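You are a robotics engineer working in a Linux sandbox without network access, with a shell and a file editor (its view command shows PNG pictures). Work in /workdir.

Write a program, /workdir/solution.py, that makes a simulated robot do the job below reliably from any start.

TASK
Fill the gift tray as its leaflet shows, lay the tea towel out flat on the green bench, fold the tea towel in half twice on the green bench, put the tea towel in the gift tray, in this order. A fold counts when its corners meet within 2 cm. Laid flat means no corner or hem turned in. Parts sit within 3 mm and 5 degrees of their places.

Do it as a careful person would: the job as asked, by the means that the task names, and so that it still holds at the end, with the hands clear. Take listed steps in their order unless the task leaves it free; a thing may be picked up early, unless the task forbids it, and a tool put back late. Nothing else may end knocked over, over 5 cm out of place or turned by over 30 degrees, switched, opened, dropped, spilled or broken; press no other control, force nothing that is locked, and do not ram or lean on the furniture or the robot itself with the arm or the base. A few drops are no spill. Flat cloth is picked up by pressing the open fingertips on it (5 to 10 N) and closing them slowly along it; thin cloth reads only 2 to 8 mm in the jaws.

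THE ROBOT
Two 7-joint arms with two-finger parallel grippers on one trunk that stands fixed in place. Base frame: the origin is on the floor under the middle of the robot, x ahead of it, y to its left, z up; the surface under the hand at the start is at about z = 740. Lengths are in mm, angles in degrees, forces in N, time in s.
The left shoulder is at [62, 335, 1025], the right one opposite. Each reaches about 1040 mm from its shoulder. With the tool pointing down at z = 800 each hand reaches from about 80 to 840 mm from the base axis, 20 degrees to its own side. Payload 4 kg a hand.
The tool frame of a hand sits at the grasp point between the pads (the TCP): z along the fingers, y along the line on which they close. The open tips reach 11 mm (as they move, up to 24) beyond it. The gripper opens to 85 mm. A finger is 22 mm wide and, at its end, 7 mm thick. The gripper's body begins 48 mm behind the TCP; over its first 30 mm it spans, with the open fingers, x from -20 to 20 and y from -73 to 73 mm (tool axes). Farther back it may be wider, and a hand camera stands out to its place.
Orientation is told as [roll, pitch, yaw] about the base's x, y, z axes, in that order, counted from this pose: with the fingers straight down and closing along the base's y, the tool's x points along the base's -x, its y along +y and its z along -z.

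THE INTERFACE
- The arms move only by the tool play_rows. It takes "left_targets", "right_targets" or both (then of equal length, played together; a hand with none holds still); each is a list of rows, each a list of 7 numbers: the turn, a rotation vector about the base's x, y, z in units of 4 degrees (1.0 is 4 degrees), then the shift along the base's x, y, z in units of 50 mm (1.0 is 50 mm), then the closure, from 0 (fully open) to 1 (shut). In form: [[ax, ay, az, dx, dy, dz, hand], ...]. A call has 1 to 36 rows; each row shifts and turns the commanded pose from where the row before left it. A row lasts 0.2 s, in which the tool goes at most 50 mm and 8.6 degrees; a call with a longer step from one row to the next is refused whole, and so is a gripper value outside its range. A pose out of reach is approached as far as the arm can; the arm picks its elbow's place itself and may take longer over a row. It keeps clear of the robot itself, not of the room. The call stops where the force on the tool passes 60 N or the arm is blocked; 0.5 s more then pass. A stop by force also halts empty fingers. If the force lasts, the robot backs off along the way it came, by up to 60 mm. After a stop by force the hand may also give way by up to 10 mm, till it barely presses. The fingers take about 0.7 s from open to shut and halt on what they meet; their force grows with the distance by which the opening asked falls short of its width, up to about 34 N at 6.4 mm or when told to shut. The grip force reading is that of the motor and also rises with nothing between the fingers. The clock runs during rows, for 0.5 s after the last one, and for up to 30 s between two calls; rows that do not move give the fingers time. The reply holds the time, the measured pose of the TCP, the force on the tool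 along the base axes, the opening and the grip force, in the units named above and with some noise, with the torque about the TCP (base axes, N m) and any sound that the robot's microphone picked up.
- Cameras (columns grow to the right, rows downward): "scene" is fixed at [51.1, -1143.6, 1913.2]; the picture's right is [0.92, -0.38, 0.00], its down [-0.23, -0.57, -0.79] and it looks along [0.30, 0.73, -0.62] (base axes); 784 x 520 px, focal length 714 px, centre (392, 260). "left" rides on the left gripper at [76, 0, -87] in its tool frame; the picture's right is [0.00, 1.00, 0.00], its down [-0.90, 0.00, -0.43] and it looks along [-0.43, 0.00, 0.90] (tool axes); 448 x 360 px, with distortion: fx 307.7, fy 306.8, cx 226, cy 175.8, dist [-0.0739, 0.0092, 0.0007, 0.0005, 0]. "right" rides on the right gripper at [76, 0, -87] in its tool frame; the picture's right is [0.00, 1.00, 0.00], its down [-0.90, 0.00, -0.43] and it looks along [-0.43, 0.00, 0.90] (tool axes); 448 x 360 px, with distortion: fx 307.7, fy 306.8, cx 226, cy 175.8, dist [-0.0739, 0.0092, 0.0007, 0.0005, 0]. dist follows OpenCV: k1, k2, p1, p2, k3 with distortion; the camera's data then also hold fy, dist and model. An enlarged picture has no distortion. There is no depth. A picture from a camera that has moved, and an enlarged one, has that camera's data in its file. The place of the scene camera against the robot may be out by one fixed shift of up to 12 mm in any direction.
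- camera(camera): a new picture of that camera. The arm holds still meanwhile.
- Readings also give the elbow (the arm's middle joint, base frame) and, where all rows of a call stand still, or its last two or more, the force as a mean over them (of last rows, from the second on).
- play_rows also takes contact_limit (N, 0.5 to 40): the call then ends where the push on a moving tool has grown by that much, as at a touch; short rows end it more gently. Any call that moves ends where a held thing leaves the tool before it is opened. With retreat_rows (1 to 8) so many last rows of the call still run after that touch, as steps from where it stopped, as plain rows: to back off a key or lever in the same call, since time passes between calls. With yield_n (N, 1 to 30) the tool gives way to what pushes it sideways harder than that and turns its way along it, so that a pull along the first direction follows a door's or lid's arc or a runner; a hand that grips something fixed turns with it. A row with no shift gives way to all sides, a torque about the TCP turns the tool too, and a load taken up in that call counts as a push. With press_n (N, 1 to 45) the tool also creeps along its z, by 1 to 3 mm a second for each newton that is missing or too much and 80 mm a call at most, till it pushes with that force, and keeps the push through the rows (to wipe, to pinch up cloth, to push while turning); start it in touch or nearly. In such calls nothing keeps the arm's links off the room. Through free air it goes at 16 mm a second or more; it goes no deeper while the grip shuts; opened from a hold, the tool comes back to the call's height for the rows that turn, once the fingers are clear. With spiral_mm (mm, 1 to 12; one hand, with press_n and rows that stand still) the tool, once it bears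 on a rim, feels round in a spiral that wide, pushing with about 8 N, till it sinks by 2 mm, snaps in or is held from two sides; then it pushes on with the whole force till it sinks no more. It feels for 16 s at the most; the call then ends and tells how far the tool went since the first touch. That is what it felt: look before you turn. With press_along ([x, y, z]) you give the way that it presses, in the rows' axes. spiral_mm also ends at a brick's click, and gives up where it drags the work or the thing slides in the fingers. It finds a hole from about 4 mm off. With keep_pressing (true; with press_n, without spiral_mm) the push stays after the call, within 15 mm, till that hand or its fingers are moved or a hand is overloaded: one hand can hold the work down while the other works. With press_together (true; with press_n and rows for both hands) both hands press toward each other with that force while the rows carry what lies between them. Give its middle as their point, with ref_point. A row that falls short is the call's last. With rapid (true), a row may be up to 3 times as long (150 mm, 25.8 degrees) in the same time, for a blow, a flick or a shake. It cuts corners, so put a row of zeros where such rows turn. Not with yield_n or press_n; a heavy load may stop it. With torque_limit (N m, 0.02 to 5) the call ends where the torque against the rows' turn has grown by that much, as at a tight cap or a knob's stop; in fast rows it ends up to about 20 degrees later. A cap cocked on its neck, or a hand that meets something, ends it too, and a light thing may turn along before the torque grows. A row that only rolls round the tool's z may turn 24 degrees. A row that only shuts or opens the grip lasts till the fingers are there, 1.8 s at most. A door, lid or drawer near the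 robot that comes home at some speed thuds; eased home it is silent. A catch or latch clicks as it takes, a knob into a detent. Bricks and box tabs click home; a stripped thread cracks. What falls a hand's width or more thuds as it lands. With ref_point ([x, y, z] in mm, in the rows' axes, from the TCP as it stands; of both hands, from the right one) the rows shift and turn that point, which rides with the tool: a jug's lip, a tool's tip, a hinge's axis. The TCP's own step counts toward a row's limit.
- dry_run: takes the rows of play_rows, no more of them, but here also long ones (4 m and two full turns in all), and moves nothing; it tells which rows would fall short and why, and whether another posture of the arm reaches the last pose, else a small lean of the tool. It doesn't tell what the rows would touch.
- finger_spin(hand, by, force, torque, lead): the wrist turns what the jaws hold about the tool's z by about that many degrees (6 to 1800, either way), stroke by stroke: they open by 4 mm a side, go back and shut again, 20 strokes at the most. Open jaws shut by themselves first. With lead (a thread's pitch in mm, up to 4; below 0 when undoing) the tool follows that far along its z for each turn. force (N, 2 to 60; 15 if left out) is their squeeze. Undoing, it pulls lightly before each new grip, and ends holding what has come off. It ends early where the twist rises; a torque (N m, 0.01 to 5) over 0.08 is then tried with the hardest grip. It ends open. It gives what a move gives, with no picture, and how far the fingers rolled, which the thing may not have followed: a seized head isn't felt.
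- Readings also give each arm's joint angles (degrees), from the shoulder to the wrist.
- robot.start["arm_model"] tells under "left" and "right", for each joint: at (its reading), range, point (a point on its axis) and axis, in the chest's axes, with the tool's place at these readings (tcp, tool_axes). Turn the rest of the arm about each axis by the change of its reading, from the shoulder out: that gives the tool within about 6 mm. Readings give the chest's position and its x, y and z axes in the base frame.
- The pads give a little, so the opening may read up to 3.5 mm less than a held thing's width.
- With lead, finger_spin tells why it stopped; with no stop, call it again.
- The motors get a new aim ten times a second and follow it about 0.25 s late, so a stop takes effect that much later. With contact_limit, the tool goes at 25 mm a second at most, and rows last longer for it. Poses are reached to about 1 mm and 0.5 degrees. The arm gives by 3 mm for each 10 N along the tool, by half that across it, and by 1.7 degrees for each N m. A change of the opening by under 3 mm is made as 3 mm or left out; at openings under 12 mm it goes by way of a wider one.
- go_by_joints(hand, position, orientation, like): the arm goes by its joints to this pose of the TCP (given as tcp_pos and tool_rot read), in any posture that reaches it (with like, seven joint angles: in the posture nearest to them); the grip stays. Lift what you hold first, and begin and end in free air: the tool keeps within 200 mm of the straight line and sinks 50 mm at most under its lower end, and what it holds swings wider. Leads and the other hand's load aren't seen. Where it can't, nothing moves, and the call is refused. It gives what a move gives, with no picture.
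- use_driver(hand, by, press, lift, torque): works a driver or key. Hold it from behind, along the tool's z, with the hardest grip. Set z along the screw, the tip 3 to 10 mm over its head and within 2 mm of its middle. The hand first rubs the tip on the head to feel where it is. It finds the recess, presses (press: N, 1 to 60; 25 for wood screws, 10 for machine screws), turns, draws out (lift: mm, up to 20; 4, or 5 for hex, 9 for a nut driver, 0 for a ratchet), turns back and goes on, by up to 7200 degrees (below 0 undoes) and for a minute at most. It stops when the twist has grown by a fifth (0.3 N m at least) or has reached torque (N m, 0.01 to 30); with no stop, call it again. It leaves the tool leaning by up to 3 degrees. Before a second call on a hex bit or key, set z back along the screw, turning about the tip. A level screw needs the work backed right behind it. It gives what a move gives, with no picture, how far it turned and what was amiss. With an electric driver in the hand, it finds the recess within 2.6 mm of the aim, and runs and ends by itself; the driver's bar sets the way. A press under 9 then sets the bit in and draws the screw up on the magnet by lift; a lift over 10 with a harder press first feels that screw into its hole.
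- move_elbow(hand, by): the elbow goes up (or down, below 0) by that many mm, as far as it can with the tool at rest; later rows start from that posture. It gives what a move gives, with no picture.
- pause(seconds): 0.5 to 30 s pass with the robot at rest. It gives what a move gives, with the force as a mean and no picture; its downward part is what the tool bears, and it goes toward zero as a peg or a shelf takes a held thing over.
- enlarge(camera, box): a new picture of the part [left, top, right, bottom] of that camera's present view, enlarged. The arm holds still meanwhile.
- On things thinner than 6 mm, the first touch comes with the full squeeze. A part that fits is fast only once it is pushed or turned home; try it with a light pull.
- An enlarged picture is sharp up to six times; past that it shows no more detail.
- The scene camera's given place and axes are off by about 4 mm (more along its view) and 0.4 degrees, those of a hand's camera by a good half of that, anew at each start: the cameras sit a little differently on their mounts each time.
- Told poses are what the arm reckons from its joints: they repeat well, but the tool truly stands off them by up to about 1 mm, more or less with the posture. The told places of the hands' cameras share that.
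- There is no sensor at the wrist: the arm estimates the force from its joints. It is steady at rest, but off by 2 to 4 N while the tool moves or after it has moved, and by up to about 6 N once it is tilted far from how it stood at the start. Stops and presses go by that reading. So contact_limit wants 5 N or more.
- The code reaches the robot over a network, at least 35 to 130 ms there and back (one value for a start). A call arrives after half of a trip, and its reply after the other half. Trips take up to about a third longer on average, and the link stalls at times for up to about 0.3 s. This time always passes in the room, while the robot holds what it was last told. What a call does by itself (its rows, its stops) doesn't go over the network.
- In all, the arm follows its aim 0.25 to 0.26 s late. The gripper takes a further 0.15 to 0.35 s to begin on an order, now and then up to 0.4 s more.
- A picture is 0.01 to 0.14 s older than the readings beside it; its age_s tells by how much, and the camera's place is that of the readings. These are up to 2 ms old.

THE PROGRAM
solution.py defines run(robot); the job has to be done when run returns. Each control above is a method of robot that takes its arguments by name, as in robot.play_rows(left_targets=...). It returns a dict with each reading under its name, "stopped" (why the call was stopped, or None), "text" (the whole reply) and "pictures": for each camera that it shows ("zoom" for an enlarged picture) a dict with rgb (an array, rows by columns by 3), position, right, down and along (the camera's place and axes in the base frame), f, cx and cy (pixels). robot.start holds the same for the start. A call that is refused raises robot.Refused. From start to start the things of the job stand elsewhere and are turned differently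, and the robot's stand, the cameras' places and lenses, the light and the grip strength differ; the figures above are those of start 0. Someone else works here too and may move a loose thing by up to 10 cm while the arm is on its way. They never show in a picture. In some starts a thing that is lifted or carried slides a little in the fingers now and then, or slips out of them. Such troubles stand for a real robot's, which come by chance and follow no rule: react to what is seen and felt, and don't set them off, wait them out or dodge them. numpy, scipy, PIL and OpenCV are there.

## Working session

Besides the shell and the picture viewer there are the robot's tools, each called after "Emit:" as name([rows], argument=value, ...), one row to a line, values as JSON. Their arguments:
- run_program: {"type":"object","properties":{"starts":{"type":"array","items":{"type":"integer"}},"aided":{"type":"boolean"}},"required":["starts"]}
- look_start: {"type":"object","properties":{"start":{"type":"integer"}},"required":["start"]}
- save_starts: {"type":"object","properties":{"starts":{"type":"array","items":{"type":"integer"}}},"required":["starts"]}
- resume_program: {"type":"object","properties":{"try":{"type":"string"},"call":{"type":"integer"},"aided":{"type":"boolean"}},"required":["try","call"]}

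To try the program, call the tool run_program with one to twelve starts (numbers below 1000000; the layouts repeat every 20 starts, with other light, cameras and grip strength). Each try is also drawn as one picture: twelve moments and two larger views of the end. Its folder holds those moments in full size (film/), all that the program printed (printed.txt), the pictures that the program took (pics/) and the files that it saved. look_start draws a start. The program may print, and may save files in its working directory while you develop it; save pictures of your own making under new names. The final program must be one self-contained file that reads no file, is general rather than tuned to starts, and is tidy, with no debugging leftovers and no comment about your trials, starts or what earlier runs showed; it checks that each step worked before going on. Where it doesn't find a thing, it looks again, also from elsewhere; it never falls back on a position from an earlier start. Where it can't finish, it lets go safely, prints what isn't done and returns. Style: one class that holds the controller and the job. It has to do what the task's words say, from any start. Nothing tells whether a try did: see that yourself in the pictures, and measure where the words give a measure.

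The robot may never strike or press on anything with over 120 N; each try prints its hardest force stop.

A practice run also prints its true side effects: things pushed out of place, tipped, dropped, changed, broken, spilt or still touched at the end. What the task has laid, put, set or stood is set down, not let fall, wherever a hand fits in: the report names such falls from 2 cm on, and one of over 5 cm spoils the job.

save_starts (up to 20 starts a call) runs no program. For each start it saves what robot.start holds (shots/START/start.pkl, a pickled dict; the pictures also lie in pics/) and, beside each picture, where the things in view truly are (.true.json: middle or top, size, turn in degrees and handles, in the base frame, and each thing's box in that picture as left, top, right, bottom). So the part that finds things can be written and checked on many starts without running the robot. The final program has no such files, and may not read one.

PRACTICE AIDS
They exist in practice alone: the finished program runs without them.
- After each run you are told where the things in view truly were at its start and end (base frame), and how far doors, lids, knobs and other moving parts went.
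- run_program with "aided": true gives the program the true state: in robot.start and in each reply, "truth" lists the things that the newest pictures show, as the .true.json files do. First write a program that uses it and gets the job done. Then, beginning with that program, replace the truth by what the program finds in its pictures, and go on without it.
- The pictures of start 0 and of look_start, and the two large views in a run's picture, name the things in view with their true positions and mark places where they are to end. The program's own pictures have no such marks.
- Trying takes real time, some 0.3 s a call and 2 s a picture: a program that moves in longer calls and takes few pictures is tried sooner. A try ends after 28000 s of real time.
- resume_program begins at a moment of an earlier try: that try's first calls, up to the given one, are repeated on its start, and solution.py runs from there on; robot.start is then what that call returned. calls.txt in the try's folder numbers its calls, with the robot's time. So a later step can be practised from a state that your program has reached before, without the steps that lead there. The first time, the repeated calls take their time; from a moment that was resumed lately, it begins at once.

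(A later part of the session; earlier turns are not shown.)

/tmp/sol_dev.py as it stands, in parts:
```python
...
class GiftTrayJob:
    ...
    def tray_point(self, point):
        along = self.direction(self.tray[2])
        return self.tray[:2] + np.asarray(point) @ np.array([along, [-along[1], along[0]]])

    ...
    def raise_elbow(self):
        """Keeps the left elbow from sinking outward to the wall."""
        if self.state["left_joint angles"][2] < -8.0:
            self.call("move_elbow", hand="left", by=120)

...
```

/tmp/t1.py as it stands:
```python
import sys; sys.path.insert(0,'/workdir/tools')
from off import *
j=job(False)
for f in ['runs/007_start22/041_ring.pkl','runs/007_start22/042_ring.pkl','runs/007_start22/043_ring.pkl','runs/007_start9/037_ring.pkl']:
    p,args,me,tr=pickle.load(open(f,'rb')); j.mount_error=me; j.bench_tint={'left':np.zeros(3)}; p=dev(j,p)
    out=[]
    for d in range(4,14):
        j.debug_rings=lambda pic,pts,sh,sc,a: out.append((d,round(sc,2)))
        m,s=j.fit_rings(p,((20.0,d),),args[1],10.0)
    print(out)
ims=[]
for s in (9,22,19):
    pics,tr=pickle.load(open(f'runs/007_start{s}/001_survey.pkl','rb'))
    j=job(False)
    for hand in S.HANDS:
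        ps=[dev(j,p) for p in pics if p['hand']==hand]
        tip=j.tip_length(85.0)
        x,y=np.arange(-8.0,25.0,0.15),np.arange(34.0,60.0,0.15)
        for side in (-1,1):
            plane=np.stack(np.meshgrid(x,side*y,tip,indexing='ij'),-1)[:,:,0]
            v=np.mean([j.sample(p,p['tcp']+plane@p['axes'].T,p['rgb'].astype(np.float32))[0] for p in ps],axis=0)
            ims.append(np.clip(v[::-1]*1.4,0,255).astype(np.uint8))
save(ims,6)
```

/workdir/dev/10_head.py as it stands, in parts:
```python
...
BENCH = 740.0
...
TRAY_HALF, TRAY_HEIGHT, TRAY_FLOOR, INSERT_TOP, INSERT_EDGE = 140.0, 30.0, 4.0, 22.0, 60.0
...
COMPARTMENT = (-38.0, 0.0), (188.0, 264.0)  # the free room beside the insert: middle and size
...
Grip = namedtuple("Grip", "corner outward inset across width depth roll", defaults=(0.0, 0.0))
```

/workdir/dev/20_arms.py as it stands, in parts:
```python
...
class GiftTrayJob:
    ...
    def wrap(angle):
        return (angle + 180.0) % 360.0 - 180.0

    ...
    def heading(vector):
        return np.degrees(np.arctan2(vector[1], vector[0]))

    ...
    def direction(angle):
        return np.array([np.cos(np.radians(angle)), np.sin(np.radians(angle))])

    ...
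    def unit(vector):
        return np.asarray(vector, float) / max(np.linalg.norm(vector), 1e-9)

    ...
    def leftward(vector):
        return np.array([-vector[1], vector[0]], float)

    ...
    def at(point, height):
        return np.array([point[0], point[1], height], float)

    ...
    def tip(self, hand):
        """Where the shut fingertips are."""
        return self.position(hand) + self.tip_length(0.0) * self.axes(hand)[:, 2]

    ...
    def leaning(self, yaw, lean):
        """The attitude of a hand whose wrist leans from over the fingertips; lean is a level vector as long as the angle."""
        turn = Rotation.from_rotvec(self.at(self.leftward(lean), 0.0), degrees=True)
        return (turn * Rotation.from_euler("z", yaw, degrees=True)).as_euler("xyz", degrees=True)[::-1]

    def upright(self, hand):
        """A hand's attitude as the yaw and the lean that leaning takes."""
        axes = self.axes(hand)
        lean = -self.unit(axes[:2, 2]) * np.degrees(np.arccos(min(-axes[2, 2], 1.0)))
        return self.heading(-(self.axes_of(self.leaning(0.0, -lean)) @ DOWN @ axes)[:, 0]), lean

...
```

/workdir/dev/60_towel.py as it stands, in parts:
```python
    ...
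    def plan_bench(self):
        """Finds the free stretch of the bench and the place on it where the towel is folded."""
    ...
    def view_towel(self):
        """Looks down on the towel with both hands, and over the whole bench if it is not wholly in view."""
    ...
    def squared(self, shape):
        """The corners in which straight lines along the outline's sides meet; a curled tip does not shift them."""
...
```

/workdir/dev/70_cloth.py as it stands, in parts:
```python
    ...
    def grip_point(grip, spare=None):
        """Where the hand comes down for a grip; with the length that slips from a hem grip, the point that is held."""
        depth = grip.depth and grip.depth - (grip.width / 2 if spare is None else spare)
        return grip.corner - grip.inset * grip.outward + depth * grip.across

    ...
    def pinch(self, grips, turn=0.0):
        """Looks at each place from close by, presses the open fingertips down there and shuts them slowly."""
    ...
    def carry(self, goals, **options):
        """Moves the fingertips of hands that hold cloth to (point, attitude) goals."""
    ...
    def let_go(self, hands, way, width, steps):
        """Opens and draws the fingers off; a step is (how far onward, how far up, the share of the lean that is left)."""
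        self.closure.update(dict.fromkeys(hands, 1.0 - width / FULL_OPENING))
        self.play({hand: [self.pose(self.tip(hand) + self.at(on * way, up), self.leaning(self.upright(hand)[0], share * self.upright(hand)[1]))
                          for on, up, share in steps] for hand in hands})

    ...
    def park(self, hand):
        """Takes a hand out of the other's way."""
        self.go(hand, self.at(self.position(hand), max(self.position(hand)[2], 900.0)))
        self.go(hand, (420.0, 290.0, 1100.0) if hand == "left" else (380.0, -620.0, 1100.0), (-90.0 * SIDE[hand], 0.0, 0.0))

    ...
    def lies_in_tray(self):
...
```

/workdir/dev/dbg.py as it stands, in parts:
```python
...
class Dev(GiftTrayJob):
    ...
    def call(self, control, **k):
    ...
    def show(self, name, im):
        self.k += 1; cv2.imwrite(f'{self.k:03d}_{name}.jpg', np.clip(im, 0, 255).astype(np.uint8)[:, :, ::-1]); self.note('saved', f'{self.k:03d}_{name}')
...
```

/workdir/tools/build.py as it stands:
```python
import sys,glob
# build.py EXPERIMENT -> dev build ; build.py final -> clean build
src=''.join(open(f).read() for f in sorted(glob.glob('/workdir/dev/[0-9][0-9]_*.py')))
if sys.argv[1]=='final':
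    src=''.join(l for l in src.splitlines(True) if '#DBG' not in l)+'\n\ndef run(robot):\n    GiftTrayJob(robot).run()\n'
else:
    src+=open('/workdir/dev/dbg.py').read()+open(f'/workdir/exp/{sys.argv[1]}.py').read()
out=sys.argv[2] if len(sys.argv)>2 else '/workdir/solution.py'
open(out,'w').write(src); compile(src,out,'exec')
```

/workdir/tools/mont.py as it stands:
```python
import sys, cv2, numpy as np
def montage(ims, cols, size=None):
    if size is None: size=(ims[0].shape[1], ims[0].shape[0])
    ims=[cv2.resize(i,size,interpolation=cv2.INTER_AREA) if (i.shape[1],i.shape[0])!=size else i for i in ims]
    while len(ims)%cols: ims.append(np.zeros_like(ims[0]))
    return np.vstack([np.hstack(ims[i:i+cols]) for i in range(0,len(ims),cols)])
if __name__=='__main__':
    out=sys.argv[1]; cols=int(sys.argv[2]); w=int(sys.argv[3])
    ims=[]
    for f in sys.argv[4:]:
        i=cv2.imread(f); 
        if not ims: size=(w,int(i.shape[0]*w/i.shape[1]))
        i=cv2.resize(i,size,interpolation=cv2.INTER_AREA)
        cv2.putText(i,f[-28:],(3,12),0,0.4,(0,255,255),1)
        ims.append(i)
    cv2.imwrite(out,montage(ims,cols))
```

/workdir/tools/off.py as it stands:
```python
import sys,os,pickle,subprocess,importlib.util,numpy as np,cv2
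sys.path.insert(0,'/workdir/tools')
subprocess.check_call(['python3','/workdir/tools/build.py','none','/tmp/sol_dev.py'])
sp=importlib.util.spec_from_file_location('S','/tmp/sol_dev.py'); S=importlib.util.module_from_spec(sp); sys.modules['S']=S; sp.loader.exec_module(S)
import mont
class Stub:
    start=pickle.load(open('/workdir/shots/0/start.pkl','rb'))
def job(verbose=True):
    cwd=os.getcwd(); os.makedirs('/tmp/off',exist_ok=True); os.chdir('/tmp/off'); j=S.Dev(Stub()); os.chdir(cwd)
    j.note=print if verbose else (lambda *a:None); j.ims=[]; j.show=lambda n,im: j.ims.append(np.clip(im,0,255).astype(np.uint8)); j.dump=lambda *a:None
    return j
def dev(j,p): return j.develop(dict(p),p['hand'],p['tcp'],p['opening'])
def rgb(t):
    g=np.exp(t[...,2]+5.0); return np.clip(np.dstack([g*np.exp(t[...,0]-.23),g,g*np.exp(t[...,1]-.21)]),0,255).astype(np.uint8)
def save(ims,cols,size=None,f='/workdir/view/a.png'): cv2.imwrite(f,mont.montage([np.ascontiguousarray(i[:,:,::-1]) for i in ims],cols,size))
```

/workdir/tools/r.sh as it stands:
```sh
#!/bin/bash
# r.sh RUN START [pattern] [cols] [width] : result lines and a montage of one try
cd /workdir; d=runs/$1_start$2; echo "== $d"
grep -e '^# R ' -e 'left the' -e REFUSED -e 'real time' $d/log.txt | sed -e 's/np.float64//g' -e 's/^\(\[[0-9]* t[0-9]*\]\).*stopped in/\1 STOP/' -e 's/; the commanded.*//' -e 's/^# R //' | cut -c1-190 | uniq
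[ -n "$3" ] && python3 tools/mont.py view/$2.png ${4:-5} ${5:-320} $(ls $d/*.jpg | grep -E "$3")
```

View /workdir/view/7.png

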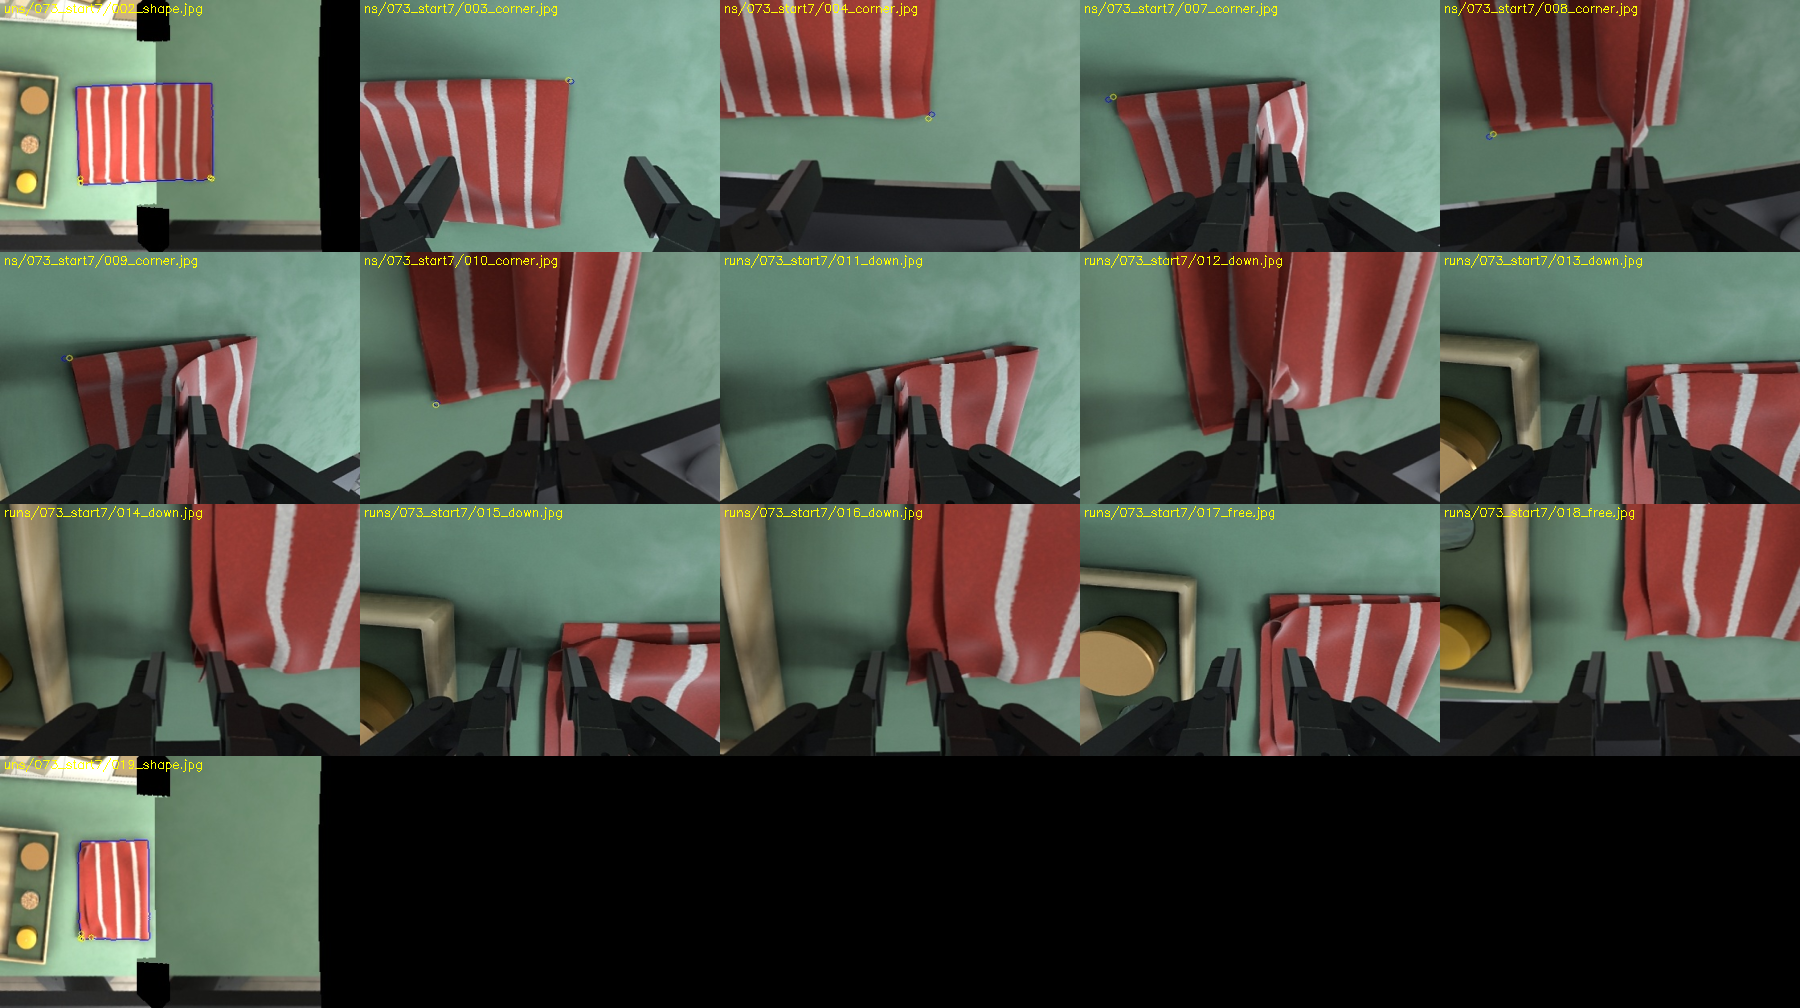

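```bash
cd /workdir && cat > exp/t_common.py <<'E'
def transfer(j, shape, which, inset, depth, roll, held):
    j.steps.append('tray')
    a,b,c,d=j.squared(shape)
    corner,other,size={'near':(a,d,217.0),'far':(b,c,217.0),'right':(d,c,147.0)}[which]
    outward=j.unit(corner-other); inward=j.leftward(outward); inward*=np.sign(inward@((a+b+c+d)/4-corner))
    grip=Grip(corner,outward,inset,inward,depth+10.0,depth,roll)
    j.park('right')
    j.pinch({'left':grip})
    along=j.direction(j.tray[2]+90.0); along*=np.sign(along[0])
    turn=j.wrap(j.heading(along)-j.heading(shape.ahead))
    R=Rotation.from_euler('z',turn,degrees=True).as_matrix()[:2,:2]
    length=size-held; start=j.tip('left')[:2]; yaw=j.upright('left')[0]
    foot=start+length*inward
    def on_arc(foot,way,angle,floor): return j.at(foot+(length-6.0)*np.cos(np.radians(angle))*way,floor+(length-6.0)*np.sin(np.radians(angle)))
    for angle,lean in ((25.0,8.0),(55.0,18.0)):
        j.carry({'left':(on_arc(foot,-inward,angle,BENCH+4),j.leaning(yaw,lean*inward))},step=20.0)
    j.carry({'left':(j.at(foot-25*inward,BENCH+length+105.0),j.leaning(yaw,20*inward))},step=25.0,still=2)
    j.debug_held('packet',['left']); j.show('packet',j.call('camera',camera='scene')['pictures']['scene']['rgb'])
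    side=(j.grip_point(grip)-(a+b+c+d)/4)@outward
    way=-R@inward; foot=j.tray_point(COMPARTMENT[0])+R@(side*outward+size/2*inward); yaw+=turn
    j.carry({'left':(j.at(foot,BENCH+length+105.0),j.leaning(yaw,-10*way))},step=25.0)
    j.raise_elbow()
    j.carry({'left':(j.at(foot+0*way,BENCH+length+25.0),None)},step=20.0,still=3)
    j.debug_held('packet over',['left'])
    for angle,share in ((82.0,1.0),(60.0,1.0),(35.0,0.8),(15.0,0.6)):
        j.carry({'left':(on_arc(foot,way,angle,BENCH+TRAY_FLOOR+3),j.leaning(yaw,-10*share*way))},step=16.0)
    j.carry({'left':(j.at(foot+length*way,BENCH+TRAY_FLOOR+10.0),j.leaning(yaw,-4*way))},step=12.0,still=1)
    j.debug_held('down',['left'])
    j.let_go(['left'],way,40.0,[(on,up,1.0) for on,up in ((2,0),(5,1),(10,2),(15,3),(15,12),(15,30),(15,65))])
    j.debug_held('free',['left'])
    j.lies_in_tray()
def experiment(j):
    j.refind(); j.plan_bench(); j.steps.append('fold')
    shape=j.view_towel()
    transfer(j,shape,*ARGS)
E
(cat exp/t_common.py; echo "ARGS=('near',50.0,55.0,5.0,45.0)") > exp/t1.py; python3 tools/build.py t1; tail -2 runs/073_start7/calls.txt
```

```text
407 511.1 s camera
408 511.2 s camera
```

Emit:
resume_program(try="073_start7", call=408, aided=true)

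```text
start 7: the program ran to its end; ended at 571 s after 43 calls; force stops 0; side effects: none; picture: runs/074_start7/film.png
truly, at the start (base frame, mm): gift tray middle [419.0, 304.0, 755.0], turned -96.0 degrees; candle tin middle [538.0, 96.0, 761.0], turned -69.0 degrees; match jar middle [608.0, 135.0, 769.0], turned -74.0 degrees; beeswax votive middle [452.0, 69.0, 765.0], turned 117.0 degrees; tin lid middle [286.0, 15.0, 746.0], turned -87.0 degrees; jar cork middle [370.0, 39.0, 751.0], turned 32.0 degrees; tea towel middle [380.0, -123.0, 761.0], its own corners [[476.0, -21.0, 751.0], [485.0, -76.0, 746.0], [312.0, -248.0, 741.0], [407.0, -42.0, 762.0]], 21% lying open; green bench top [588.0, -244.0, 740.0], turned -90.0 degrees; gift tray top [422.0, 342.0, 744.0], turned -96.0 degrees; gift tray leaflet middle [761.0, 136.0, 873.0], turned -94.0 degrees
truly, at the end (base frame, mm): gift tray middle [419.0, 304.0, 755.0], turned -96.0 degrees; candle tin middle [491.0, 201.0, 769.0], turned -69.0 degrees; match jar middle [406.0, 209.0, 777.0], turned -74.0 degrees; beeswax votive middle [325.0, 217.0, 773.0], turned 117.0 degrees; tin lid middle [491.0, 201.0, 787.0], turned -87.0 degrees; jar cork middle [406.0, 209.0, 808.0], turned 32.0 degrees; tea towel middle [399.0, 349.0, 751.0], its own corners [[316.0, 428.0, 761.0], [307.0, 421.0, 755.0], [313.0, 421.0, 747.0], [310.0, 412.0, 762.0]], 25% lying open; gift tray top [423.0, 342.0, 744.0], turned -96.0 degrees; yellow t-shirt middle [472.0, -568.0, 775.0], its own corners (two of the hem, then the upper outer ends) [[392.0, -564.0, 743.0], [468.0, -546.0, 742.0], [490.0, -667.0, 741.0], [412.0, -496.0, 743.0]], the middle of its top edge [565.0, -621.0, 742.0],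 17% lying open; folded yellow t-shirt middle [460.0, -835.0, 771.0], turned -89.0 degrees; folded yellow t-shirt middle [457.0, -832.0, 750.0], turned -91.0 degrees; gift tray leaflet middle [761.0, 136.0, 873.0], turned -94.0 degrees
```

```bash
cd /workdir; tools/r.sh 074 7 'shape|down|free|packet|pinched' 5 360; grep -c 'out of reach' runs/074_start7/log.txt
```

```text
== runs/074_start7
zone [-468.  144.] [ 455. -135.] 656.0
view TRUE [[314,100,756],[323,98,749],[313,96,741],[315,77,747]] open 0.26 top 766 d [12,20,25,13,16,23]
pinched 25 [8.8] [[363, 50, 743]] TRUE [[354,98,755],[350,96,750],[350,96,742],[349,78,759]] open 0.23 top 782 d [7,25,21,8,14,20]
packet 29 [7.9] [[510, 48, 1017]] TRUE [[503,94,1034],[500,93,1032],[499,93,1018],[504,75,1038]] open 0.07 top 1055 d [4,27,19,14,17,19]
packet over 33 [7.9] [[535, 349, 937]] TRUE [[532,396,952],[529,395,950],[529,395,936],[529,378,956]] open 0.07 top 976 d [4,26,19,14,16,18]
down 39 [7.9] [[365, 371, 755]] TRUE [[361,418,769],[358,417,766],[359,417,758],[357,399,773]] open 0.21 top 795 d [4,24,20,8,11,19]
free 41 [40.0] [[350, 373, 819]] TRUE [[316,428,761],[307,421,755],[313,421,747],[310,412,762]] open 0.25 top 771 d [13,18,17,10,16,12]
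view TRUE [[316,428,761],[307,421,755],[313,421,747],[310,412,762]] open 0.25 top 771 d [13,18,17,10,16,12]
in tray 1.0 1.06
# real time 178
0
```

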